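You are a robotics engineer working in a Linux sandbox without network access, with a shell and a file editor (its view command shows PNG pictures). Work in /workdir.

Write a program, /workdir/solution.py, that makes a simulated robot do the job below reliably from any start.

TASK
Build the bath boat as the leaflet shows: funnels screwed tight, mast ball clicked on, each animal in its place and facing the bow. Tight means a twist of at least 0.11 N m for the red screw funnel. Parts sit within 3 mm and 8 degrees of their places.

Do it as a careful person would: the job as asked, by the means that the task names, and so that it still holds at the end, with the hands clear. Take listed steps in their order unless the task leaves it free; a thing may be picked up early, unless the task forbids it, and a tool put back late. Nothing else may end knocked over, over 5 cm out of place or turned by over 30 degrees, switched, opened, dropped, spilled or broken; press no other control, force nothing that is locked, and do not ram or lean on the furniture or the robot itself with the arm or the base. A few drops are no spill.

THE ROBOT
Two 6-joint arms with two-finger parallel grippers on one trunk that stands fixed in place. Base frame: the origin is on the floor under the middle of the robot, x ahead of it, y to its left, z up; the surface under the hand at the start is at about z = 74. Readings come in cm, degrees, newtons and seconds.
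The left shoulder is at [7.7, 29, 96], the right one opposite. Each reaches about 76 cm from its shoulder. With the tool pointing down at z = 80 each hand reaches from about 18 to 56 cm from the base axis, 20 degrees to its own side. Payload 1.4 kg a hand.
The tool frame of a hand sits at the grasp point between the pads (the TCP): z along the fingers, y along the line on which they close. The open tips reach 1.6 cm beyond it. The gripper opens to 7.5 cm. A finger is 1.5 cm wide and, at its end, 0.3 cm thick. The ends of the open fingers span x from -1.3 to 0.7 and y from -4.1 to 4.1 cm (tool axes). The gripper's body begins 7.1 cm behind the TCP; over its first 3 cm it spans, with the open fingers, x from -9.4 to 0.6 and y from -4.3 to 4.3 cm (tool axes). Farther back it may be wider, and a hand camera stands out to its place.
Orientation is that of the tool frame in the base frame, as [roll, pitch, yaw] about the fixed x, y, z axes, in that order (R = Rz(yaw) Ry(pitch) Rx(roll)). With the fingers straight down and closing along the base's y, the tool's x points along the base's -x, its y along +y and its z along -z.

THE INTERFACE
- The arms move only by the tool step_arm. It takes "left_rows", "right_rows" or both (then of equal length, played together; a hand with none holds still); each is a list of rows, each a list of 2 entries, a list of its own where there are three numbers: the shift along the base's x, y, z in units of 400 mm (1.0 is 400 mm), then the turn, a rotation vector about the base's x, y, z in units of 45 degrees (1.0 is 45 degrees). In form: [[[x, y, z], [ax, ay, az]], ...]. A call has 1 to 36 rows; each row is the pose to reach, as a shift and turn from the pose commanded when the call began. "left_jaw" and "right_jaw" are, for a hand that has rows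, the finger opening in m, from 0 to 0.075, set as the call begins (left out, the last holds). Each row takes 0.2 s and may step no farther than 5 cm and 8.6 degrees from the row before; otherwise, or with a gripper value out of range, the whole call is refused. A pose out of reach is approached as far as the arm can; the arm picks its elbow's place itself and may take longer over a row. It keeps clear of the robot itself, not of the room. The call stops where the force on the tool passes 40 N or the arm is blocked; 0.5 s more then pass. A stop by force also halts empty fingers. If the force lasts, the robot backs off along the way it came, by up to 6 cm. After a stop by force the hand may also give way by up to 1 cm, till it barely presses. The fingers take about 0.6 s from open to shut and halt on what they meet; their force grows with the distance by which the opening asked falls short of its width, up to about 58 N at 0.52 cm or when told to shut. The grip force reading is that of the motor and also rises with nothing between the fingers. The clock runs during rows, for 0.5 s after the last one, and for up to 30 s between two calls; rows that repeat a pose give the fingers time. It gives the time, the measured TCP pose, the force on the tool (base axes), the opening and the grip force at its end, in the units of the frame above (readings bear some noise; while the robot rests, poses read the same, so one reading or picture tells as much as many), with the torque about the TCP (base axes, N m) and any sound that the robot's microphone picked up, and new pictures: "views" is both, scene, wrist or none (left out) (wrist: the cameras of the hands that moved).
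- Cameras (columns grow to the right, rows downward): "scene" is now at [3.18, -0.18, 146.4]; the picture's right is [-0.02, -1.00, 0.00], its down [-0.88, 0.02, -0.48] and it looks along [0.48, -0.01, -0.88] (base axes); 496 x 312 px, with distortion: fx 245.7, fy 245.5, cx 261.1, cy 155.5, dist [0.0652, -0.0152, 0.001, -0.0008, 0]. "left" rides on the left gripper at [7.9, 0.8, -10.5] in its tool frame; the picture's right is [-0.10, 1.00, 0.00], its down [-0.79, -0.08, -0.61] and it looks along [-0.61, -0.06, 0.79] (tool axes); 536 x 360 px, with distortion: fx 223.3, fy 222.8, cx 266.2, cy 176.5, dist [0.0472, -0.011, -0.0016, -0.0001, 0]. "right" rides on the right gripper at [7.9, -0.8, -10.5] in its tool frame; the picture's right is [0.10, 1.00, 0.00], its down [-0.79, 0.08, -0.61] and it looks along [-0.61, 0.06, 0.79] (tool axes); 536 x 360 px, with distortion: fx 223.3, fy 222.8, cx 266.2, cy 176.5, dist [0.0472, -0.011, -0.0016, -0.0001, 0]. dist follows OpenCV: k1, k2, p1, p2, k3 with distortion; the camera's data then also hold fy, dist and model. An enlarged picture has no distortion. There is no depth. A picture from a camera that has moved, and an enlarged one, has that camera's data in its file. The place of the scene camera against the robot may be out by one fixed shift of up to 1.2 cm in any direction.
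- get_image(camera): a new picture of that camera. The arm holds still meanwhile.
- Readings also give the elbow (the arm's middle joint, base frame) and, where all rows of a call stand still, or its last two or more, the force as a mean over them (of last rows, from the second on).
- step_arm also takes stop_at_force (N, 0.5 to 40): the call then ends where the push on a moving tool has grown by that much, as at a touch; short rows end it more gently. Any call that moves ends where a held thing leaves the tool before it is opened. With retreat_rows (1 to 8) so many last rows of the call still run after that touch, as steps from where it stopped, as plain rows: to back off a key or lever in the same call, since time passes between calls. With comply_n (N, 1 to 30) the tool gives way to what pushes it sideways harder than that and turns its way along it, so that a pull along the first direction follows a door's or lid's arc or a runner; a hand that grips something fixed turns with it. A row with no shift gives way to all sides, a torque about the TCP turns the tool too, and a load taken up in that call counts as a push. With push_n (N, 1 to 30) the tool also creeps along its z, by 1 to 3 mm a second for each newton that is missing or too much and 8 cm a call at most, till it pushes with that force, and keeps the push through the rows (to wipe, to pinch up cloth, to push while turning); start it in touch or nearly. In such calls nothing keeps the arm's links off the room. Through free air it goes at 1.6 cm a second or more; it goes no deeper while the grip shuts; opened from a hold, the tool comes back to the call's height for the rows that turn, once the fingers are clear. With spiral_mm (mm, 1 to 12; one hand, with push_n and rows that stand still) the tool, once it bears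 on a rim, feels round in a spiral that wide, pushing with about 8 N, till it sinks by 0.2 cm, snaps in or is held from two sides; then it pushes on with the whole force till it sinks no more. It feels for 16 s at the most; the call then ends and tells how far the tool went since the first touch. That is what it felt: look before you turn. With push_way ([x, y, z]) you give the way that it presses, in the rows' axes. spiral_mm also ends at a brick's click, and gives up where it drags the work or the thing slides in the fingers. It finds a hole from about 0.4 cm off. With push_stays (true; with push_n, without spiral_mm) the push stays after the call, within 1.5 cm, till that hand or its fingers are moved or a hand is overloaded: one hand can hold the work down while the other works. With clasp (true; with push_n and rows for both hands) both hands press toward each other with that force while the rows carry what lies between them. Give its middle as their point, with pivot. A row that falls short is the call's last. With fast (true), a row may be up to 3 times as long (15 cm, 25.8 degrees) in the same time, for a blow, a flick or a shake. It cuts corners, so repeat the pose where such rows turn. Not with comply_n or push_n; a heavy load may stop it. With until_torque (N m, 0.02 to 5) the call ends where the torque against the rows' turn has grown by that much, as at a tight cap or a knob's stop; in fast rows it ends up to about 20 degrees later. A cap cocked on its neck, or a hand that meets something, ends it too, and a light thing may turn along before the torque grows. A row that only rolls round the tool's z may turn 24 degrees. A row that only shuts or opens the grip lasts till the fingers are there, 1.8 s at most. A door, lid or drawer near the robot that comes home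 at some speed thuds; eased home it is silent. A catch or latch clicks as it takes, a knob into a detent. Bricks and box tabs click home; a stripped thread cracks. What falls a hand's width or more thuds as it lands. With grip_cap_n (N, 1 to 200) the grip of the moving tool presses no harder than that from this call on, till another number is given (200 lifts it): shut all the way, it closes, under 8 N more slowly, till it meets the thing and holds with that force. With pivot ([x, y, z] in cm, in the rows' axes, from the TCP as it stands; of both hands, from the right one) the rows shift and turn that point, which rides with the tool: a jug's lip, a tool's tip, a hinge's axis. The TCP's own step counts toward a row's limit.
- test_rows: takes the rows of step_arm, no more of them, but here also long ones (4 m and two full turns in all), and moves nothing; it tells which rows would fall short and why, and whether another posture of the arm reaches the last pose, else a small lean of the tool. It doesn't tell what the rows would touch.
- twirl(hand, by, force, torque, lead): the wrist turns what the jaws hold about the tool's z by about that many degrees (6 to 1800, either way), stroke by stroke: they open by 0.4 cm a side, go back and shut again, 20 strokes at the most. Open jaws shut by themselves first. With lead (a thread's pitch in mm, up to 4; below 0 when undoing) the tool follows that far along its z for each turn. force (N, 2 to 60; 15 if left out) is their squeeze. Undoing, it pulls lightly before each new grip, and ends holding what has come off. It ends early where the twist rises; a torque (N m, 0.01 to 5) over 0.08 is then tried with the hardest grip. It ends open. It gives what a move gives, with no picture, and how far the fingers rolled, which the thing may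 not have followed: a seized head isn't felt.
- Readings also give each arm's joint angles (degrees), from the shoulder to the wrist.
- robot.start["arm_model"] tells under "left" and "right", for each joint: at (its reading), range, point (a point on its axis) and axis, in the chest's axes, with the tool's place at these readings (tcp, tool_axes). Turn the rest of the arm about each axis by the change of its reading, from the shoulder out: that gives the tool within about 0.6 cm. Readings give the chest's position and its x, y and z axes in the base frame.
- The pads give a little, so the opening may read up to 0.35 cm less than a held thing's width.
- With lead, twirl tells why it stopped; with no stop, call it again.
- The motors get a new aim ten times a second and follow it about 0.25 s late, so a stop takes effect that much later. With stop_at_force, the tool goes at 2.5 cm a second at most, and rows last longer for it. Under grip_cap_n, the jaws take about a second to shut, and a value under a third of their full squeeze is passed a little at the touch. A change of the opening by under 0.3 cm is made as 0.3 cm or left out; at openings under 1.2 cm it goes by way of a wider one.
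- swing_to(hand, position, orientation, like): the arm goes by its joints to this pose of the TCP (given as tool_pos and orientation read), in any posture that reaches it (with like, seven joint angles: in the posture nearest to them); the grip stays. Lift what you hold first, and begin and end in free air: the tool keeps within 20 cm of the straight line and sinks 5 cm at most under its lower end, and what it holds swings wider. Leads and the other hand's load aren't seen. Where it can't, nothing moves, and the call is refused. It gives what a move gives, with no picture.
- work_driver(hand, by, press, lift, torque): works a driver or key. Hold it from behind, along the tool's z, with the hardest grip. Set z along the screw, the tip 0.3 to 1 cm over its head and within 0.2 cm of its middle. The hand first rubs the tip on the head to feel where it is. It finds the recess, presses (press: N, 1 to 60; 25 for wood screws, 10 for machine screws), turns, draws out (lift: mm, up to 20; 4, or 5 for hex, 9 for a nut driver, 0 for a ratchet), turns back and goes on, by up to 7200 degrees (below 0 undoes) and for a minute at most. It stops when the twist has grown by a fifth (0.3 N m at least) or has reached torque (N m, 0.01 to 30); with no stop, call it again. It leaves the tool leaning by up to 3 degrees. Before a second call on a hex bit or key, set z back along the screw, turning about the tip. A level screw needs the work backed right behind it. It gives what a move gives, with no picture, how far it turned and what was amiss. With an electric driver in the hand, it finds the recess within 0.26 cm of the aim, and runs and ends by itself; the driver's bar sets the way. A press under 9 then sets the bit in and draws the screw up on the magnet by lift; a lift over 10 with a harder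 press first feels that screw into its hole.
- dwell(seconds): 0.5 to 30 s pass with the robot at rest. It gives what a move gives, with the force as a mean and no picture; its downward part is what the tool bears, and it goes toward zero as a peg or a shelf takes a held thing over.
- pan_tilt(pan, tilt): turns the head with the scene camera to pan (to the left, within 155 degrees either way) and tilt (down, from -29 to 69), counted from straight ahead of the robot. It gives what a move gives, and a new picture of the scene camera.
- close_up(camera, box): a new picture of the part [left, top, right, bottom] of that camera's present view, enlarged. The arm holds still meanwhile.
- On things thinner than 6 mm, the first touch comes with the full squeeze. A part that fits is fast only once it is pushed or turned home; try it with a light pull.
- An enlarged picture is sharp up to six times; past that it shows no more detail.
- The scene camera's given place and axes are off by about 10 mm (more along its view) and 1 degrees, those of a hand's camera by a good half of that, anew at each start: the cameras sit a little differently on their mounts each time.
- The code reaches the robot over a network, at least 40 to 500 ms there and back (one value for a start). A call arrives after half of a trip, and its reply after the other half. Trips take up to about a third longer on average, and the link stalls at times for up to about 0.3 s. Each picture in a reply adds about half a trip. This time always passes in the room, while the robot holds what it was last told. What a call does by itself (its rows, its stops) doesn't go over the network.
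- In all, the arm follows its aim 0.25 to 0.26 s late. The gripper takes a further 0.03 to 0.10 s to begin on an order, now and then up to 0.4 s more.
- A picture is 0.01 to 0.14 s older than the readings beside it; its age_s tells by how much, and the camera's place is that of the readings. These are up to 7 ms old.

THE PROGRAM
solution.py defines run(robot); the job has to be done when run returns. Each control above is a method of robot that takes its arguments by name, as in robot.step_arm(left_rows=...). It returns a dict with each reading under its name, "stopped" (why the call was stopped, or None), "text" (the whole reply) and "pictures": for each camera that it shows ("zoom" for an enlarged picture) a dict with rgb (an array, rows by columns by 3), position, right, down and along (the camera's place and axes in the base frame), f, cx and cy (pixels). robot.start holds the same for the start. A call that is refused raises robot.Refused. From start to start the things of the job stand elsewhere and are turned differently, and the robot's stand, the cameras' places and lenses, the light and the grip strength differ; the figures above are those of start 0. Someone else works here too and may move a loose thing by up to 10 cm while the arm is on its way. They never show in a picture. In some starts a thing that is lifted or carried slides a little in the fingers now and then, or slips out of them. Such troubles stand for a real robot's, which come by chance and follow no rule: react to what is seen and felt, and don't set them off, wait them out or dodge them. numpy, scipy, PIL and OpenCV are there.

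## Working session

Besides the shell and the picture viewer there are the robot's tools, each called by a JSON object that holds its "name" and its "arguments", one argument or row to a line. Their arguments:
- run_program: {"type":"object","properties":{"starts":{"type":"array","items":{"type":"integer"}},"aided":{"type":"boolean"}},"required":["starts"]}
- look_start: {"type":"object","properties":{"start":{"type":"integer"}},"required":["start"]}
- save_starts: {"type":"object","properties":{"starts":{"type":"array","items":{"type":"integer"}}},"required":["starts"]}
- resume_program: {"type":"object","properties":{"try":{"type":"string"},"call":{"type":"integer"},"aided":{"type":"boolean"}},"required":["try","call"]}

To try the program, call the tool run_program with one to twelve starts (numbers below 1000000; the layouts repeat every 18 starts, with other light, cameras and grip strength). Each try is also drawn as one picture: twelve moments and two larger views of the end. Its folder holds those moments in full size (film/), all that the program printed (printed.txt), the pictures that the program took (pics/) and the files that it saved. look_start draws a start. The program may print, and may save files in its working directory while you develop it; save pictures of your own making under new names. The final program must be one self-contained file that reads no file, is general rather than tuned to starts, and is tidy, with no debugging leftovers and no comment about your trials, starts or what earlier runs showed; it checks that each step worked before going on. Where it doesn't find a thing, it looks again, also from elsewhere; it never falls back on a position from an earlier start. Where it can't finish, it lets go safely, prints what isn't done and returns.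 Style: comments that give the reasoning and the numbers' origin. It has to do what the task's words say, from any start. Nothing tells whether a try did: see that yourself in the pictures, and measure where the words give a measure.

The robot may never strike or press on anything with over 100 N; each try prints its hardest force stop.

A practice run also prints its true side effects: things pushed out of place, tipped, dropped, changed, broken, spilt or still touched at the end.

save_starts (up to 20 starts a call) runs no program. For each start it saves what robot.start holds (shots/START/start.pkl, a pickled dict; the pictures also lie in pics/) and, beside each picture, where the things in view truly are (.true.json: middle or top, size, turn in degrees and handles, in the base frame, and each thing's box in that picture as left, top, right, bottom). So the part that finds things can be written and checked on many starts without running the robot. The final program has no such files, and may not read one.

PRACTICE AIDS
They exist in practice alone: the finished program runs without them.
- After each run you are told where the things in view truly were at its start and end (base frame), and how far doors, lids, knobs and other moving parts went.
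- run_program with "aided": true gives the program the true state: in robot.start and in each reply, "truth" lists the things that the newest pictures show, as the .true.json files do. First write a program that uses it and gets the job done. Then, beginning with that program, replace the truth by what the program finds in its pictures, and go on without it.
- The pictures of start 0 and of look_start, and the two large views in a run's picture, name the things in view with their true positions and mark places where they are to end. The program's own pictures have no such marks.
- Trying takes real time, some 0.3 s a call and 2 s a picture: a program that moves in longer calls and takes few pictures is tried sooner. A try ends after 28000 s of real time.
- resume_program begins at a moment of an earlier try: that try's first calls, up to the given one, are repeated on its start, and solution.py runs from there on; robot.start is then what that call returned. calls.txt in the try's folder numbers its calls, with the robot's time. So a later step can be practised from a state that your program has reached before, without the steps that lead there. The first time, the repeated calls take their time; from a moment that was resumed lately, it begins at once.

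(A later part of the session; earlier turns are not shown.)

```bash
cd /workdir && cat src/10_geom.py src/35_parts.py src/45_arm.py
```

```text
import collections
import contextlib
import copy
import itertools
import math

import cv2
import numpy as np
from scipy.linalg import block_diag

cv2.setNumThreads(1)

TABLE = 74.0   # height of the table top in the base frame (cm)


# --------------------------------------------------------------------------
# Poses: 4 x 4 matrices in cm. Angles given as numbers are degrees.
# --------------------------------------------------------------------------

def rotation(vector):
    return cv2.Rodrigues(np.asarray(vector, float))[0]


def rotation_vector(R):
    v = 0.5 * np.array([R[2, 1] - R[1, 2], R[0, 2] - R[2, 0], R[1, 0] - R[0, 1]])
    sine, cosine = math.sqrt(v @ v), 0.5 * (R[0, 0] + R[1, 1] + R[2, 2] - 1)
    if cosine < -0.99:
        return cv2.Rodrigues(np.ascontiguousarray(R))[0].ravel()
    return v * (math.atan2(sine, cosine) / sine if sine > 1e-9 else 1.0)


def about(axis, degrees):
    return rotation(np.eye(3)['xyz'.index(axis)] * math.radians(degrees))


def pose(p=(0, 0, 0), R=None):
    T = np.eye(4)
    T[:3, 3] = p
    if R is not None:
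        T[:3, :3] = R
    return T


def upright(x, y, z, yaw=0.0):
    return pose((x, y, z), about('z', yaw))


def inverse(T):
    return pose(-T[:3, :3].T @ T[:3, 3], T[:3, :3].T)


def apply(T, points):
    return np.asarray(points, float) @ T[:3, :3].T + T[:3, 3]


def shifted(T, d):
    return pose(T[:3, 3] + d, T[:3, :3])


def raised(T, dz):
    return shifted(T, (0, 0, dz))


def difference(A, B):
    """Shift (cm) and turn (rad) that take pose B to pose A, in their common axes."""
    return np.concatenate([A[:3, 3] - B[:3, 3], rotation_vector(A[:3, :3] @ B[:3, :3].T)])


def nudged(T, d):
    return pose(T[:3, 3] + d[:3], rotation(d[3:]) @ T[:3, :3])


def between(A, B, share):
    return nudged(A, difference(B, A) * share)


def yaw_of(T):
    return math.degrees(math.atan2(T[1, 0], T[0, 0]))


def lean_of(T):
    return math.degrees(math.acos(min(1.0, max(-1.0, T[2, 2]))))


def slant_of(hands):
    """Degrees by which the fingers are off straight down, for an array of poses."""
    return np.degrees(np.arccos(np.clip(-hands[..., 2, 2], -1, 1)))


def wrapped(degrees, period=360.0):
    return (degrees + period / 2) % period - period / 2


def length(v):
    return float(np.linalg.norm(v))


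def unit(v):
    return v / np.maximum(np.linalg.norm(v, axis=-1, keepdims=True), 1e-12)


def hand_pose(p, yaw=0.0, tilt=0.0):
    """Fingers down, closing level. At yaw 0 the camera is on the robot's side; a positive
    tilt swings the fingertips away from the camera, which adds reach."""
    return pose(p, about('z', yaw) @ about('y', -tilt) @ np.diag([-1.0, 1.0, -1.0]))


# --------------------------------------------------------------------------
# What the planner knows of each kind of part
# --------------------------------------------------------------------------

# The hand's tilts against a part's own axis; the outermost are for parts that have fallen over.
TILTS = (-120, -90, -60, -30, -22, -12, 0, 10, 20, 30, 38, 45, 50, 54, 58, 62, 90, 120)
ROUND = 15   # a round part is tried in steps of this many degrees


def grips(at, width, yaws, depths, cost=0.0, leans=(0,), askew=0):
    """Rows of (the hand's pose in the part's axes before it shuts, and after, width, cost). The
    point at lies between the pads, depth (cm) from the fingertips; deeper grips
    hold better. At yaw 0 the fingers close along the part's y; a lean turns the hand about the
    part's x. A part with flat sides may be taken askew by some degrees: it squares up."""
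    rows = []
    for yaw, tilt, depth, lean, skew in itertools.product(yaws, TILTS, depths, leans, {0, askew, -askew}):
        hand = pose(R=about('x', lean)) @ hand_pose((0, 0, 0), yaw, tilt) @ pose((0.1, 0, depth - 1.6))
        slant = math.radians(abs(skew))
        rows.append((upright(*at, skew) @ hand, pose(at) @ hand, width / math.cos(slant) + 1.5 * math.tan(slant),
                     cost + (lean / 35) ** 2 + 0.6 * (max(depths) - depth) + 8 * slant))
    return rows


def cylinder(radius, bottom, top, x=0.0, y=0.0):
    return x, y, bottom, top, radius, radius, radius


def fallen_poses(shape, symmetry):
    """The ways in which a part may lie: its centre of gravity is lower there than in all poses
    nearby. That centre is only guessed, so two heights are tried."""
    points = np.unique(shape.vertices.round(2), axis=0)
    corners = shape.vertices[shape.triangles]
    volumes = np.linalg.det(corners)
    centre = volumes @ corners.sum(1) / (4 * volumes.sum())
    rolls = [0] if symmetry == ROUND else range(0, symmetry, 5)
    options = np.array([about('y', tip) @ about('z', roll) for tip in range(0, 181, 3) for roll in rolls])
    ups, found = options[:, 2], []
    bottoms = (ups @ points.T).min(1)
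    for shift in (-0.2, 0.2):
        heights = ups @ (centre + (0, 0, shift)) - bottoms
        for k in np.argsort(heights):
            if (ups[k, 2] < 0.8 and all(ups[k] @ T[2, :3] < 0.9 for T in found)
                    and heights[k] <= heights[ups @ ups[k] > 0.985].min() + 1e-3):
                found.append(pose((*-(options[k] @ centre)[:2], -bottoms[k]), options[k]))
    return found


class Kind:
    """blocks: upright boxes (x, y, bottom, top, half length, half width, corner radius) that
    enclose the part. symmetry: the smallest turn about z that leaves it as it is."""

    def __init__(self, shape, blocks, symmetry, holds, squeeze=25, topples=False):
        self.squeeze, self.rests = squeeze, fallen_poses(shape, symmetry) if topples else []
        self.shape, self.blocks, self.symmetry = shape, np.array(blocks, np.float32), symmetry
        self.approaches, self.grips, self.widths, self.costs = [np.array(column) for column in zip(*holds)]
        self.turns = np.array([upright(0, 0, 0, yaw) for yaw in range(0, 360, symmetry)])
        low, high = shape.vertices.min(0), shape.vertices.max(0)
        self.middle, self.height = (low + high) / 2, high[2]
        self.radius = np.linalg.norm(shape.vertices - self.middle, axis=1).max()
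        # What a first search goes by: its colours, the height of its bulk and its half width.
        self.paints = [paint for paint in np.unique(shape.face_paint) if paint != PAINT['black']
                       and (paint != PAINT['white'] or np.all(shape.face_paint == paint))]
        self.grey = all(length(PAINT_FEATURES[paint, 1:]) < 0.1 for paint in self.paints)
        self.bulk = 0.7 if self.height > 4 * (high - low)[1] else min(self.height / 2, 2.5)
        self.girth = (high - low)[:2].min() / 2
        # Points along its edges and across a wide underside stand for it where distances are checked.
        points = np.linspace(*shape.vertices[shape.edges.T], 13).reshape(-1, 3)
        cells = np.round(points / (0.7 + self.radius / 12)).astype(int)
        self.points = np.vstack([points[np.unique(cells, axis=0, return_index=True)[1]]] + [
            (x + u, y + v, bottom) for x, y, bottom, _, long, wide, _ in blocks
            for u in np.arange(2.3 - long, long - 1.5, 2.3) for v in np.arange(2.3 - wide, wide - 1.5, 2.3)])


def all_kinds():
    around = range(0, 360, 15)
    kinds = {
        'hull': Kind(hull_shape(),
                     [(-3, 0, 0, 0.4, 11, 5, 0), (-13.8, 0, 0, 4.5, 0.25, 6, 0), (10.3, 0, 0, 4.5, 3.5, 3.9, 3.2)]
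                     + [cylinder(0.5, 0, 12.3, x) for x in POSTS]
                     + [block for y in (1, -1) for block in
                        [(-5.5, 5.5 * y, 0, 4.5, 8.5, 0.55, 0), (5.2, 5 * y, 0, 4.5, 2.4, 0.8, 0),
                         (-16.25, 3.3 * y, 1.6, 4.5, 2.25, 0.6, 0)]], 360,
                     grips((POSTS[1], 0, 9), 1.0, around, (1.8,))
                     + grips((POSTS[0], 0, 9), 1.0, (75, 90, 105, 255, 270, 285), (1.8,), 3)
                     + grips((12.3, 0, 3.9), 3.2, (0, 180), (0.6,), 8), 200),
        'deck': Kind(deck_shape(),
                     [(-5.5, 0, 0, 1.46, 8.5, 6, 0), (4, 0, 0, 1.46, 8, 5.7, 4.5), (11, 0, 0, 1.46, 3, 2.6, 2.4)]
                     + [(-5.5, 5.6 * y, 1.46, 2.8, 8, 0.23, 0) for y in (1, -1)], 360,
                     # By either rail, abreast of its centre of gravity.
                     [row for y in (5.6, -5.6) for row in grips((-1.8, y, 2.25), 0.45, (0, 180), (0.6,))], 200),
        'wheel': Kind(wheel_shape(),
                      [(0, 0, 0, 4.2, 1.3, 2.5, 0), (0, 0, 1.9, 2.3, 2.4, 2.5, 0), (0, 0, 1.7, 2.5, 0.4, 4.3, 0)], 180,
                      grips((0, 0, 3.7), 5, (0,), (0.7,), askew=20) + grips((0, 0, 2.1), 4.8, (90,), (0.6,), 3)),
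        'ballast': Kind(ballast_shape(), [(0, 0, 0, 1.6, 2.5, 1.1, 0)], 180,
                        grips((0, 0, 1.3), 2.2, (0,), (0.55,), askew=25) + grips((0, 0, 1.3), 5, (90,), (0.55,), 1), topples=True),
        'cabin': Kind(cabin_shape(), [(0, 0, 0, 4, 4.4, 2.6, 0.5)], 180,
                      grips((0, 0, 2.6), 5.2, (0,), (0.8, 1.4), askew=22)),
        'roof': Kind(roof_shape(), [(0, 0, 0, 1, 4.8, 2.9, 0.8)], 180,
                     grips((0, 0, 0.6), 5.8, (0,), (0.3, 0.45), askew=16)),
        'funnel': Kind(funnel_shape(), [cylinder(1.2, 0, 3.6)], ROUND,
                       grips((0, 0, 2.2), 2.4, (0,), (0.8, 1.4)), topples=True),
        'mast': Kind(mast_shape(), [cylinder(1.4, 0, 1.5), cylinder(0.5, 0, 8.4), cylinder(0.33, 0, 12.7)], ROUND,
                     grips((0, 0, 7.4), 1.0, (0,), (1.2,)) + grips((0, 0, 4), 1.0, (0,), (0.6,), 2), topples=True),
        'buoy': Kind(buoy_shape(), [cylinder(1.88, 0, 1.2)], ROUND, grips((0, 0, 0.6), 3.75, (0,), (0.3, 0.45))),
        'pennant': Kind(pennant_shape(), [cylinder(1.1, 0, 0.5), cylinder(0.75, 0, 3), (-2.2, 0, 1.2, 3, 1.6, 0.1, 0)],
                        360, grips((0, 0, 2.1), 1.5, [y for y in around if abs(wrapped(y, 180)) <= 30], (0.7, 1.3))
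                        + grips((0, 0, 2.1), 1.5, [y for y in around if abs(wrapped(y, 180)) <= 30], (0.4,), 2), topples=True),
        'ball': Kind(ball_shape(), [cylinder(1.07, 0, 1.95)], ROUND, grips((0, 0, 0.9), 2.15, (0,), (0.45, 0.65)))}
    for animal in SOCKETS:
        neck = 6.0 if animal == 'giraffe' else 3.8
        kinds[animal + ' body'] = Kind(
            body_shape(animal), [cylinder(1.4, 0, 3.2), cylinder(0.9, 0, neck), cylinder(0.5, 0, neck + 1)], 90,
            grips((0, 0, 2.3), 2.8, range(0, 90, 15), (0.5, 0.8))
            + grips((0, 0, neck + 0.55), 0.85, (0,), (0.3,), 4, askew=30), topples=True)
        # The fingers keep off the muzzle; the lion is held by the rim of its mane.
        if animal == 'lion':
            holds = grips((-0.3, 0, 1.7), 3.45, (-15, 0, 15, 165, 180, 195), (0.9, 1.3), 0, (-24, -12, 0, 12, 24))
        else:
            holds = grips((0, 0, 1.3), 2.8, [y for y in around if abs(wrapped(y, 180)) <= 45], (0.6, 0.9))
        kinds[animal + ' head'] = Kind(
            head_shape(animal), [cylinder(1.4, 0, 2.6), (1.6, 0, 0.3, 1.7, 0.8, 0.55, 0), (-0.2, 0, 2, 3.5, 0.5, 1.1, 0)],
            360, holds + grips((0.3, 0, 1.3), 3.7, around, (0.6,), 6), topples=True)
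    return kinds
# --------------------------------------------------------------------------
# One arm: where its hand truly is, and how to move it against its friction
# --------------------------------------------------------------------------

class Trouble(Exception):
    """A move didn't go as planned; the step it belongs to looks again and starts over."""


class Failure(Exception):
    """A step can't be done, and trying again won't help."""


class Stopped(Trouble):
    """The robot ended a call early."""


class Arm:
    # A sliding joint trails its command by this much (measured in slow back-and-forth moves).
    BAND = np.radians([0.3, 0.58, 0.4, 0.48, 0.53, 0.45])
    # Ways to back up with shoulder, elbow and wrist so that each turns far enough to slide.
    BACKINGS = np.radians(list(itertools.product(np.arange(-3, -0.9, 0.1), np.arange(-3, -0.5, 0.15),
                                                 np.arange(0.8, 5, 0.15))))
    # The joints' stiffness in N m per rad, from how far they give under a push.
    STIFFNESS = np.array([80.0, 80, 80, 10, 10, 10])
    USUAL_GRAVITY = np.array([0, 8, 5.5, 0.2, 0, 0])
    # What calibration finds: six joint offsets, the sag of shoulder and elbow per N m, and the
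    # shift (cm) and tilt of the arm's foot. Their usual values, and how far they may be off.
    USUAL_ERRORS = np.radians([0] * 6 + [0.05, 0.05] + [0] * 5)
    ERROR_SPREAD = np.concatenate([np.radians([0.5, 0.5, 0.5, 3, 3, 3, 0.03, 0.04]), (1.2, 0.5, 0.4), (0.01, 0.01)])

    def __init__(self, robot, side):
        start = robot.start
        self.robot, self.side, self.sign = robot, side, 1 if side == 'left' else -1
        self.linkage = Linkage(start['arm_model'][side], np.array(start['chest position']))
        self.errors = self.USUAL_ERRORS.copy()
        self.drift = np.zeros(6)      # what the last look added to the hand's pose, good nearby
        self.drift_at = np.zeros(3)
        self.bias = np.zeros(6)       # added to commands: shift in base axes, turn in tool axes
        self.free_bias = np.zeros(6)  # the same without a load
        self.hand = Frame(np.eye(4), shape=hand_shape())
        self.fingers = [Frame(np.eye(4), self.hand, shape=finger_shape(s)) for s in (1, -1)]
        self.forearm = Frame(np.eye(4), shape=Shape().prism(circle(4.5, n=8), -3, 28, 'any'))
        self.fumbles = 0              # how often the held part has failed to find its place
        self.held = self.load_doubt = self.load_support = self.load_width = self.taken_at = None
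        self.take_readings(start)
        self.aim, self.target = self.linkage.forward(self.q), self.q.copy()
        self.nominal_mount = inverse(self.aim) @ camera_pose(start['pictures'][side])
        self.camera = Frame(self.nominal_mount, self.hand)

    # ---- the hand's true pose ----

    def error_terms(self, q):
        """How the offsets and the sag tell on the six joints."""
        load = self.linkage.gravity(q) - self.USUAL_GRAVITY
        return np.column_stack([np.eye(6), np.diag(load)[:, 1:3]])

    def footing(self):
        base = self.linkage.base
        return pose(base + self.errors[8:11], rotation((*self.errors[11:], 0))) @ pose(-base)

    def modelled(self, q):
        return self.footing() @ self.linkage.forward(q + self.error_terms(q) @ self.errors[:8])

    def jacobian(self, q, point=None):
        """The linkage's, for the true arm and a true point."""
        return self.linkage.jacobian(q + self.errors[:6], point if point is None else point - self.errors[8:11])

    def error_jacobian(self, q, point):
        """How each calibrated error moves a point that rides with the hand."""
        tilts = np.vstack([np.cross(np.eye(3)[:2], point - self.linkage.base).T, np.eye(3)[:, :2]])
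        return np.column_stack([self.jacobian(q, point) @ self.error_terms(q), np.eye(6)[:, :3], tilts])

    def posture(self, T):
        """Joint readings at which the hand truly is at T."""
        near = length(T[:3, 3] - self.drift_at) < 14
        q = self.linkage.backward(inverse(self.footing()) @ (nudged(T, -self.drift) if near else T))
        return q - self.error_terms(q) @ self.errors[:8]

    def postures(self, poses):
        """The same for many poses, without the small terms."""
        return self.linkage.backward(inverse(self.footing()) @ poses) - self.errors[:6]

    def take_readings(self, reply):
        roll, pitch, yaw = reply[self.side + '_orientation']
        self.q = self.linkage.backward(
            pose(reply[self.side + '_tool_pos'], about('z', yaw) @ about('y', pitch) @ about('x', roll)))
        self.opening = reply[self.side + '_grip_width']
        self.twist = reply[self.side + '_wrist_torque'][2]
        self.force = np.array(reply[self.side + '_force'])
        self.update_frames()

    def update_frames(self):
        T = self.modelled(self.q)
        if length(T[:3, 3] - self.drift_at) > 14:
            self.drift = np.zeros(6)
        self.hand.local = nudged(T, self.drift)
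        for finger, side in zip(self.fingers, (1, -1)):
            finger.local = pose((0, side * self.opening / 2, 0))
        _, elbow, wrist, _ = self.linkage.joints(self.q)
        self.forearm.local = pose(elbow, turns(2, self.q[0]) @ turns(1, self.q[1] + self.q[2]))

    def keep_drift(self):
        """Remember where a fit has put the hand."""
        drift = difference(self.hand.local, self.modelled(self.q))
        if length(drift - self.drift) > 1e-6:
            self.drift, self.drift_at = drift, self.hand.local[:3, 3].copy()

    # ---- motion ----

    def send(self, commands, **options):
        """Play joint commands, one a row."""
        poses = [self.aim]
        for T in self.linkage.forward(np.array(commands)):
            q = self.linkage.backward(pose(T[:3, 3] + self.bias[:3], T[:3, :3] @ rotation(self.bias[3:])))
            T = self.linkage.forward(np.clip(q, Linkage.LOW - 0.05, Linkage.HIGH + 0.05))
            last, d = poses[-1], difference(T, poses[-1])
            n = int(max(length(d[:3]) / 4.8, math.degrees(length(d[3:])) / 8.3)) + 1   # a row's limits
            poses += [between(last, T, (k + 1) / n) for k in range(n)]
        poses = poses[1:]
        while poses:
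            moves = [difference(T, self.aim) for T in poses[:36]]
            moves = list(itertools.takewhile(lambda d: length(d[3:]) < 2.8, moves))
            rows = [[list(d[:3] / 40), list(np.degrees(d[3:]) / 45)] for d in moves]
            try:
                reply = self.robot.step_arm(**{self.side + '_rows': rows}, **options)
            except self.robot.Refused as refusal:
                self.settle()
                raise Trouble(f'a move was refused ({refusal})')
            self.aim, poses = poses[len(rows) - 1], poses[len(rows):]
            self.take_readings(reply)
            if reply['stopped'] or any('out of reach' in key for key in reply):
                self.resume_from_readings()
                raise Stopped(f"the {self.side} arm stopped short ({reply['stopped'] or 'out of reach'})")
        return reply

    def resume_from_readings(self):
        """After a stop the robot's own aim is about where the arm stands."""
        self.aim = self.linkage.forward(self.q)
        self.settle()

    def bearing(self, force):
        """What the joints' commands need on top for the TCP to bear straight down with that
        force (N). Simply aiming below the work would also push it sideways."""
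        return -force / 100 * self.jacobian(self.q)[2] / self.STIFFNESS

    def follow(self, postures, force=0.0, **options):
        """Go through postures, each joint led by its friction band while it has to move."""
        postures = np.array(postures)
        steps = np.diff(np.vstack([self.target, postures]), axis=0)
        moving = np.abs(steps).sum(0) > math.radians(0.2)
        reply = self.send(postures + np.sign(steps) * moving * self.BAND + self.bearing(force), **options)
        self.target = postures[-1]
        return reply

    def travel(self, corners, pace=3.0, **options):
        """Go by the joints through these postures, easing in and out, at pace cm a row at most."""
        corners = np.array([self.target] + list(corners))
        places = self.linkage.forward(corners)[:, :3, 3]
        spans = np.maximum(np.linalg.norm(np.diff(places, axis=0), axis=1) / pace,
                           np.degrees(np.abs(np.diff(corners, axis=0))).max(1) / (2 * pace)) + 1e-6
        marks = np.concatenate([[0], np.cumsum(spans)])
        t = np.arange(1, int(marks[-1]) + 5)
        speed = np.minimum(1, np.minimum(t, t[::-1]) / 4)
        at = np.cumsum(speed) / speed.sum() * marks[-1]
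        self.follow(np.column_stack([np.interp(at, marks, column) for column in corners.T]), **options)

    def slide(self, T, pace=0.6, **options):
        """A straight line to the true pose T, at pace cm a row."""
        A, B = self.linkage.forward(self.target), self.linkage.forward(self.posture(T))
        d = difference(B, A)
        n = int(max(length(d[:3]), math.degrees(length(d[3:])) / 4) / pace) + 2
        self.follow([self.linkage.backward(between(A, B, (k + 1) / n)) for k in range(n)], **options)

    def stroke(self, T, rise=1.2, free=True, tip=None):
        """Arrive exactly. From rest the joints break loose by half a degree at a time, but a
        short brisk stroke in which every joint slides ends within about 0.4 mm each time. So
        the hand backs up by rise and comes down again, while azimuth and wrist move against
        each other so that the tip keeps to its line. In free air the miss is learnt."""
        q = self.posture(T)
        J = turns(2, -q[0]) @ self.jacobian(q, tip)[:3]   # outward, sideways and upward
        out, _, up = J[:, 1:4] @ self.BACKINGS.T
        back = np.radians([0.45, 0, 0, 0, 0, 1])
        back[1:4] = self.BACKINGS[np.argmin((out / 0.05) ** 2 + ((up - rise) / 0.15) ** 2
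                                            + (self.BACKINGS.sum(1) / 0.03) ** 2)]
        back[4] = np.clip(-(J[1] @ back) / J[1, 4], -0.03, 0.03)
        lead = np.sign(back) * self.BAND
        top = q + back
        self.send([(self.target + top) / 2 + lead, top + lead, top + lead]
                  + [q + back * share - lead for share in (0.8, 0.6, 0.4, 0.2, 0)])
        self.target = q
        miss = difference(self.linkage.forward(q), self.linkage.forward(self.q))
        trace('stroke', self, miss, np.degrees(self.q - q).round(1), np.degrees(back).round(1))
        if free:
            gain = np.where(np.abs(miss) > [0.15] * 3 + [0.01] * 3, 0.9, 0.5)
            miss = np.clip(miss * gain, -1.5, 1.5)
            self.bias += np.concatenate([miss[:3], miss[3:] @ self.hand.T[:3, :3]])
        return length(miss[:3])

    def bear(self, forces):
        """Bears down where the hand stands, with one force a row."""
        return self.send([self.target + self.bearing(force) for force in forces])

    def settle(self):
        """Take the place where the arm stands as its target, so that it no longer presses."""
        self.target = self.q.copy()

    def set_jaws(self, opening, rows=4, **options):
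        """Open or shut (cm) without moving; the joints' commands go to the middle of their bands."""
        options[self.side + '_jaw'] = float(np.clip(opening, 0, 7.5)) / 100
        return self.send([self.target] * rows, **options)
```

```bash
cd /workdir && cat src/50_room.py src/55_bench.py
```

```text
# --------------------------------------------------------------------------
# Keeping clear. The arm is a set of spheres. Everything else is a set of columns that rise
# from the table, so a pose that is clear can also be left straight upward.
# A column is a row of x, y, cos and sin of its yaw, top, half length, half width, corner radius.
# --------------------------------------------------------------------------

# The robot's own crossbar, its neck and the feet of its arms.
ROBOT_COLUMNS = np.array([(4, 0, 1, 0, 92, 9.5, 38, 0), (0, 0, 1, 0, 160, 7, 7, 7), (6, 30, 1, 0, 103, 5.5, 5.5, 5.5),
                          (6, -30, 1, 0, 103, 5.5, 5.5, 5.5)], np.float32)
# The robot stops its arms up to 6 cm before these spheres would meet, so they get that much more.
BERTH = 4.0


def hand_spheres():
    """Rows of x, y, z, radius and finger (1, -1, or 0 for the rest), with the fingers shut.
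    The body's and the camera's spheres are half a centimetre oversize."""
    rows = []
    for z, count in ((1.42, 2), (0.9, 3), (0.3, 3), (-0.5, 3), (-1.4, 4), (-2.5, 4), (-3.9, 4), (-5.6, 4)):
        back, front, inner, outer = [np.interp(z, FINGER[:, 0], column) for column in FINGER.T[1:]]
        thick = max((outer - inner) / 2, 0.16)
        for x, r in zip(np.linspace(front - thick, back + 0.2, count), np.linspace(thick, 0.2, count)):
            rows += [(x, side * (inner + r), z, r, side) for side in (1, -1)]
    rows += [(x, y, -8.7, 2.0, 0) for x in (-7.9, -5.5, -3.2, -0.9) for y in (-3.2, -1.1, 1.1, 3.2)]
    rows += [(-4.4, 0, z, r, 0) for z, r in ((-13, 3.9), (-18, 4.5), (-24, 5))]
    rows += [(x, 0, z, 1.5, 0) for x, z in ((1, -12.7), (3.3, -12.2), (5.6, -11.7))]
    rows += [(8.3, y, -12, 1.8, 0) for y in (0.9, -0.9)] + [(7.6, 0, -10.6, 1, 0)]
    return np.array(rows, np.float32)


HAND = hand_spheres()


def part_columns(part):
    T = part.T
    if lean_of(T) > 15:
        points = part.points()
        middle = (points.min(0) + points.max(0)) / 2
        r = np.linalg.norm(points[:, :2] - middle[:2], axis=1).max()
        return np.array([(middle[0], middle[1], 1, 0, points[:, 2].max(), r, r, r)], np.float32)
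    blocks = part.kind.blocks
    tops = apply(T, blocks[:, [0, 1, 3]])
    return np.column_stack([tops[:, :2], np.tile(unit(T[:2, 0]), (len(blocks), 1)), tops[:, 2],
                            blocks[:, 4:]]).astype(np.float32)


def hand_middles(T, opening):
    """The middles of the hand's spheres at many poses: poses x spheres x 3."""
    local = HAND[:, :3] + np.zeros((len(T), 1, 3))
    local[..., 1] += np.reshape(opening, (-1, 1)) * HAND[:, 4] / 2
    return local @ T[:, :3, :3].transpose(0, 2, 1) + T[:, None, :3, 3]


def arm_spheres(arm, q, opening, load=None):
    """Middles and radii of the hand, the forearm and a held part, at many postures."""
    true = q + arm.errors[:6]
    T, joints = arm.footing() @ arm.linkage.forward(true), apply(arm.footing(), arm.linkage.joints(true))
    forearm = joints[:, 2:3] + np.array([0.25, 0.5, 0.75])[:, None] * (joints[:, 1:2] - joints[:, 2:3])
    middles, radii = [hand_middles(T, opening), forearm], [HAND[:, 3], [5, 5, 5]]
    if load is not None:
        middles.append(apply(load.local, load.kind.points) @ T[:, :3, :3].transpose(0, 2, 1) + T[:, None, :3, 3])
        radii.append(np.full(len(load.kind.points), 0.1))
    return np.concatenate(middles, 1).astype(np.float32), np.concatenate(radii).astype(np.float32)


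def arm_columns(arm, postures, berth=BERTH):
    """The other arm as an obstacle, in all of these postures."""
    middles, radii = arm_spheres(arm, np.array(postures), arm.opening)
    radii[0] = 3   # stands for the fingers
    large = radii > 1.4
    middles, r = middles[:, large].reshape(-1, 3), np.tile(radii[large] + berth, len(postures))
    return np.column_stack([middles[:, :2], r * 0 + 1, r * 0, middles[:, 2] + r, r, r, r]).astype(np.float32)


def clearance(middles, radii, columns, horizon=3.0):
    """For each posture the least distance (cm) to a column, up to the horizon."""
    least = np.full(len(middles), horizon, np.float32)
    low, high = (middles - radii[:, None]).min(0), (middles + radii[:, None]).max(0)
    for x, y, c, s, top, long, wide, corner in columns:
        extent = math.hypot(long, wide) + horizon
        near = np.flatnonzero((low[:, 0] < x + extent) & (high[:, 0] > x - extent) & (low[:, 1] < y + extent)
                              & (high[:, 1] > y - extent) & (low[:, 2] < top + horizon))
        if len(near):
            dx, dy, dz = (middles[:, near] - np.float32([x, y, top])).transpose(2, 0, 1)
            u, v = np.abs(c * dx + s * dy) - (long - corner), np.abs(c * dy - s * dx) - (wide - corner)
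            side = np.hypot(np.maximum(u, 0), np.maximum(v, 0)) + np.minimum(np.maximum(u, v), 0) - corner
            d = np.hypot(np.maximum(side, 0), np.maximum(dz, 0)) + np.minimum(np.maximum(side, dz), 0)
            least = np.minimum(least, (d - radii[near]).min(1))
    return least


def over_table(middles, radii):
    return (middles[..., 2] - radii).min(1) - TABLE


def lifted(arm, q, rise):
    """The posture that much higher; at the edge of the reach it draws in as it rises."""
    linkage = arm.linkage
    poses = np.tile(raised(linkage.forward(q), rise), (100, 1, 1))
    poses[:, :3, 3] -= np.outer(np.arange(100) * 0.15, turns(2, q[0])[:, 0])
    options = linkage.backward(poses)
    bent = options[:, 2] > min(q[2] - 1e-3, math.radians(18))
    return np.clip(options[bent.argmax() if bent.any() else -1], np.minimum(linkage.LOW, q), np.maximum(linkage.HIGH, q))


def route(arm, goal, columns, wanted=2.5):
    """A way to the goal: up, across by the joints, and down. The lowest way that keeps the
    wanted distance (cm) is taken. Gives the distance that it keeps, and its corners."""

    def room(a, b, n):
        middles, radii = arm_spheres(arm, np.linspace(a, b, n), arm.opening, arm.held)
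        return np.minimum(clearance(middles, radii, columns, wanted + 1), over_table(middles, radii))

    def climbs(q):
        """Postures above an end; on the way up nothing may come nearer than it is there."""
        found, least = [(0, q)], min(room(q, q, 1)[0], wanted / 2) - 0.35
        for rise in (2, 4, 7, 10, 13, 16, 20, 24):
            top = lifted(arm, q, rise)
            if room(found[-1][1], top, 4).min() < least:
                break
            found.append((rise, top))
        return found

    ups, downs = climbs(arm.target), climbs(goal)
    best = (-np.inf, None)
    for i, k in sorted(np.ndindex(len(ups), len(downs)), key=lambda pair: ups[pair[0]][0] + downs[pair[1]][0]):
        spare = room(ups[i][1], downs[k][1], 36).min()
        if spare > best[0] + 0.1:
            best = spare, [top for _, top in ups[1:i + 1] + downs[k::-1]]
        if spare >= wanted:
            break
    return best
# --------------------------------------------------------------------------
# The workplace: arms, cameras and parts, and how they are measured against each other
# --------------------------------------------------------------------------

PLAY = np.radians([0.12, 0.08, 0.08, 0.12, 0.15, 0.15])   # of each joint, left over after calibration


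class Bench:
    def __init__(self, robot):
        self.robot = robot
        self.arms = [Arm(robot, 'left'), Arm(robot, 'right')]
        for arm in self.arms:
            arm.eye = Eye(robot, arm.side, arm.camera, robot.start['pictures'][arm.side])
        self.kinds = all_kinds()
        self.parts = [Part(name, self.kinds[name]) for name in list(self.kinds) + ['funnel', 'buoy']]
        self.hull, self.deck = self.parts[:2]
        self.walls = np.zeros((0, 8), np.float32)
        self.head = self.first_seen = None
        self.boat_moved = False
        self.observer = None   # the free arm, while its camera watches the other at work
        self.random = np.random.default_rng(0)   # for sampling poses; a second attempt gets new ones
        self.front = None   # the table reaches at least this near, since parts stood there

    def other(self, arm):
        return self.arms[arm is self.arms[0]]

    def arm_things(self):
        return [thing for arm in self.arms for thing in [arm.hand, arm.forearm] + arm.fingers]

    def scenery(self):
        return self.arm_things() + [part for part in self.parts if part.known]

    def columns(self, arm, without=(), other_arm=True, berth=BERTH):
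        """Everything that is in this arm's way."""
        parts = [part for part in self.parts if part.known and part is not arm.held and part not in without]
        return np.vstack([ROBOT_COLUMNS, self.walls] + [part_columns(part) for part in parts]
                         + ([arm_columns(self.other(arm), [self.other(arm).q], berth)] if other_arm else []))

    def room(self, arm, columns):
        return clearance(*arm_spheres(arm, arm.target[None], arm.opening, arm.held), columns)[0]

    def go(self, arm, q, wanted=2.5):
        if np.abs(q - arm.target).max() < 1e-3:
            return
        for berth in (BERTH, 0):   # arms that are close already can't keep the full berth
            room, corners = route(arm, q, self.columns(arm, berth=berth), wanted)
            if room > 0.4:
                self.observer = None
                return arm.travel(corners, 2.2 if arm.held else 3.2)
        raise Trouble(f'the {arm.side} arm has no clear way')

    def park(self, arm):
        """Beside the table's near corner, where the arm hides nothing."""
        other = self.other(arm)
        if self.room(arm, arm_columns(other, [other.q])) < 1.5:   # first straight away from the other arm
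            self.go(arm, arm.target + (0.15 * arm.sign, 0, 0, 0, 0, 0))
        self.go(arm, arm.linkage.backward(hand_pose((22, 46 * arm.sign, 98), 45 * arm.sign, 15)))

    def hand_doubt(self, arm, scale=1.0):
        J = arm.jacobian(arm.q) * PLAY
        return scale ** 2 * (J @ J.T + spread(0.03, 0.05))

    def survey(self):
        """Look over the table with the head's camera for all parts whose places aren't known."""
        self.walls = survey(self.head, self.parts, self.arm_things()).walls(self.scenery())

    # ---- calibration ----

    def set_up(self):
        """The hands are centimetres from where they are read, and the cameras sit askew. All of
        that is measured first, with the deck and the hull as landmarks."""
        for tilt in (55, 52, 58, 55):
            try:
                self.first_look(tilt)
                return self.calibrate()
            except Trouble as trouble:
                trace('TROUBLE', trouble)
                last = trouble
        raise last

    def first_look(self, tilt):
        for arm in self.arms:
            self.park(arm)
        for part in self.parts:
            part.known = False
        data = self.robot.pan_tilt(pan=0, tilt=tilt)['pictures']['scene']
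        self.head = Eye(self.robot, 'scene', Frame(camera_pose(data)), data)
        self.survey()
        if not (self.hull.known and self.deck.known):
            raise Trouble("the hull or the deck isn't to be seen")
        self.first_seen = [self.deck.local, self.hull.local]

    def calibrate(self):
        sightings = []
        for arm in self.arms:
            for number, q in enumerate(self.viewpoints(arm)):
                self.go(arm, q, 4)
                arm.stroke(arm.modelled(q))
                if number == 0:
                    self.find_mount(arm)
                sightings += self.sight_landmarks(arm, first=not any(s[0] is arm for s in sightings))
                self.adjust(sightings)
            self.park(arm)
        if min(sum(s[0] is arm for s in sightings) for arm in self.arms) < 3:
            raise Trouble("a hand's camera didn't recognise the deck")
        self.align_head()
        self.survey()
        self.front = min(part.points()[:, 0].min() for part in self.parts if part.known and not part.kind.grey)

    def viewpoints(self, arm, count=7):
        """Postures, as unlike as may be, with the deck or the hull in the part of the picture
        that the fingers leave free."""
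        random, columns = self.random, self.columns(arm)
        found = []
        for number in range(1500):
            landmark = self.deck if number % 3 else self.hull
            camera = hand_pose((0, 0, 0), arm.sign * random.uniform(-140, 50), random.uniform(-5, 45)) \
                @ pose(R=about('x', random.uniform(-15, 15))) @ arm.nominal_mount
            sight = camera[:3, :3] @ unit(np.array([0, -0.27, 1]))
            camera[:3, 3] = apply(landmark.T, landmark.kind.middle) - sight * random.uniform(22, 30)
            q = arm.linkage.backward(camera @ inverse(arm.nominal_mount))
            if arm.linkage.margin(q) > 6 and q[2] > 0.45 and sight[2] < -0.7:
                found.append((q, landmark is self.deck))
        q = np.array([entry[0] for entry in found])
        middles, radii = arm_spheres(arm, q, 7.5)
        clear = (clearance(middles, radii, columns, 6) > 5) & (over_table(middles, radii) > 9)
        of_deck = np.array([entry[1] for entry in found])[clear]
        q = q[clear]
        weights = np.array([2, 2, 1.5, 0.7, 0.7, 0.5])
        chosen = [q[of_deck][np.argmin(np.abs(q[of_deck] - np.median(q[of_deck], 0)) @ weights)]]
        while len(chosen) < count:
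            chosen.append(q[np.argmax(np.min([np.linalg.norm((q - c) * weights, axis=1) for c in chosen], 0))])
        return chosen[:1] + sorted(chosen[1:], key=lambda posture: posture[5])

    def find_mount(self, arm):
        """Where the camera sits on the hand, from the outlines of the hand's own fingers."""
        views = []
        for opening in (2.0, 7.5):
            arm.set_jaws(opening, 5)
            fingers = [Frame(finger.local, shape=finger.shape) for finger in arm.fingers]
            views.append((arm.eye.whole(), arm.eye.zoom([apply(arm.hand.T, (-1, y, 0)) for y in (-5, 5)]), fingers))
        body = Frame(np.eye(4), shape=arm.hand.shape)
        mount = Frame(arm.nominal_mount)
        for whole, close, _ in views:
            whole.frame = close.frame = mount
        best = None
        for start in (0, -0.6, 0.6):   # along the fingers the fit has false minima
            mount.local = shifted(arm.nominal_mount, (0, 0, start))
            Fit({mount: spread(0.6, 0.01)}, [(view[:1], view[2], [body]) for view in views], (1.3, 1, 0.7, 0.45, 0.3))
            fit = Fit({mount: spread(0.3, 0.3)}, [(view[:2], view[2], [body]) for view in views], (0.2, 0.1, 0.05))
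            support = np.mean([fit.support(finger)[0] for view in views for finger in view[2]])
            trace('mount', arm, fit, mount, support)
            if best is None or support > best[0]:
                best = support, mount.local
        arm.camera.local = best[1]

    def sight_landmarks(self, arm, first):
        """The deck's and the hull's poses in the hand's axes, with their doubts."""
        picture, scenery, landmarks = arm.eye.whole(), self.scenery(), [self.deck, self.hull]
        if first:
            truth = self.deck.local
            results = seek(picture, self.deck, scenery, 6, range(-12, 13, 3), 0.25)
            if not results:
                return []
            arm.hand.local = truth @ inverse(results[0][1]) @ arm.hand.local
            Fit({arm.hand: spread(1, 4)}, [([picture], landmarks[:1], scenery)], (2.6, 1.8, 1.1, 0.7))
        else:
            Fit({arm.hand: self.hand_doubt(arm, 4)}, [([picture], landmarks, scenery)], (1.6, 0.9))
        seen = []
        for landmark in landmarks:
            probe, others = Frame(landmark.T, shape=landmark.shape), [it for it in scenery if it is not landmark]
            fit = Fit({probe: spread(1, 3)}, [([picture], [probe], others)], (0.9, 0.45, 0.2), 400)
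            support, count = fit.support(probe)
            trace('landmark', arm, fit, landmark, support, count)
            if support > 0.55 and count > 120:
                seen.append((landmark, inverse(arm.hand.T) @ probe.T, fit.doubt(probe) * 2 + spread(0.01, 0.03)))
        return [(arm, arm.q, seen)] if seen else []

    def adjust(self, sightings):
        """Least squares for both arms' errors and the places of the two landmarks."""
        landmarks, flat, m = [self.deck, self.hull], [0, 1, 5], len(Arm.ERROR_SPREAD)
        prior = np.concatenate([Arm.ERROR_SPREAD] * 2 + [(1.2, 1.2, 0.015)] * 2)
        for _ in range(4):
            now = np.concatenate([arm.errors - Arm.USUAL_ERRORS for arm in self.arms]
                                 + [difference(a.local, b)[flat] for a, b in zip(landmarks, self.first_seen)])
            H, g, misses = np.diag(prior ** -2.0), -now / prior ** 2, []
            for arm, q, seen in sightings:
                hand, n = arm.modelled(q), 6 * len(seen)
                r, J, C = np.zeros(n), np.zeros((n, len(prior))), np.zeros((n, n))
                columns = m * self.arms.index(arm) + np.arange(m)
                for k, (landmark, relative, doubt) in enumerate(seen):
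                    rows, T = slice(6 * k, 6 * k + 6), hand @ relative
                    r[rows], C[rows, rows] = difference(landmark.T, T), doubt
                    J[rows, columns] = arm.error_jacobian(q, T[:3, 3])
                    J[rows, 2 * m + 3 * landmarks.index(landmark) + np.arange(3)] = -np.eye(6)[:, flat]
                play = J[:, columns[:6]] * PLAY
                W = np.linalg.inv(C + play @ play.T)
                misses.append(r @ W @ r / n)
                W /= 1 + misses[-1] / 4   # a bad sighting counts less
                H, g = H + J.T @ W @ J, g + J.T @ W @ r
            step = np.linalg.solve(H, g)
            for arm, change in zip(self.arms, step[:2 * m].reshape(2, m)):
                arm.errors = arm.errors + change
            for landmark, change in zip(landmarks, step[2 * m:].reshape(2, 3)):
                landmark.local = nudged(landmark.local, np.eye(6)[:, flat] @ change)
        for arm in self.arms:
            arm.update_frames()
        trace('adjust', self, misses)

    def align_head(self):
        """Fit the head's camera to the landmarks, and put the other parts where it then sees them."""
        camera, landmarks = self.head.frame, [self.deck, self.hull]
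        loose = [part for part in self.parts if part.known and part not in landmarks]
        pixels = [self.head.lens.project(part.T[:3, 3]) for part in loose]
        before = camera.local
        camera.local = self.deck.local @ inverse(self.first_seen[0]) @ camera.local
        picture = self.head.zoom(np.vstack([part.points() for part in landmarks]), 2)
        fit = Fit({camera: spread(1, 1)}, [([picture], landmarks, self.scenery())], (1.4, 0.7, 0.3, 0.2), 500)
        trace('head', self, fit, before)
        if min(fit.support(landmark)[0] for landmark in landmarks) < 0.4:
            raise Trouble('the deck or the hull has been moved')
        for part, pixel in zip(loose, pixels):
            part.local = pose(self.head.lens.on_plane(pixel, TABLE), part.local[:3, :3])
```

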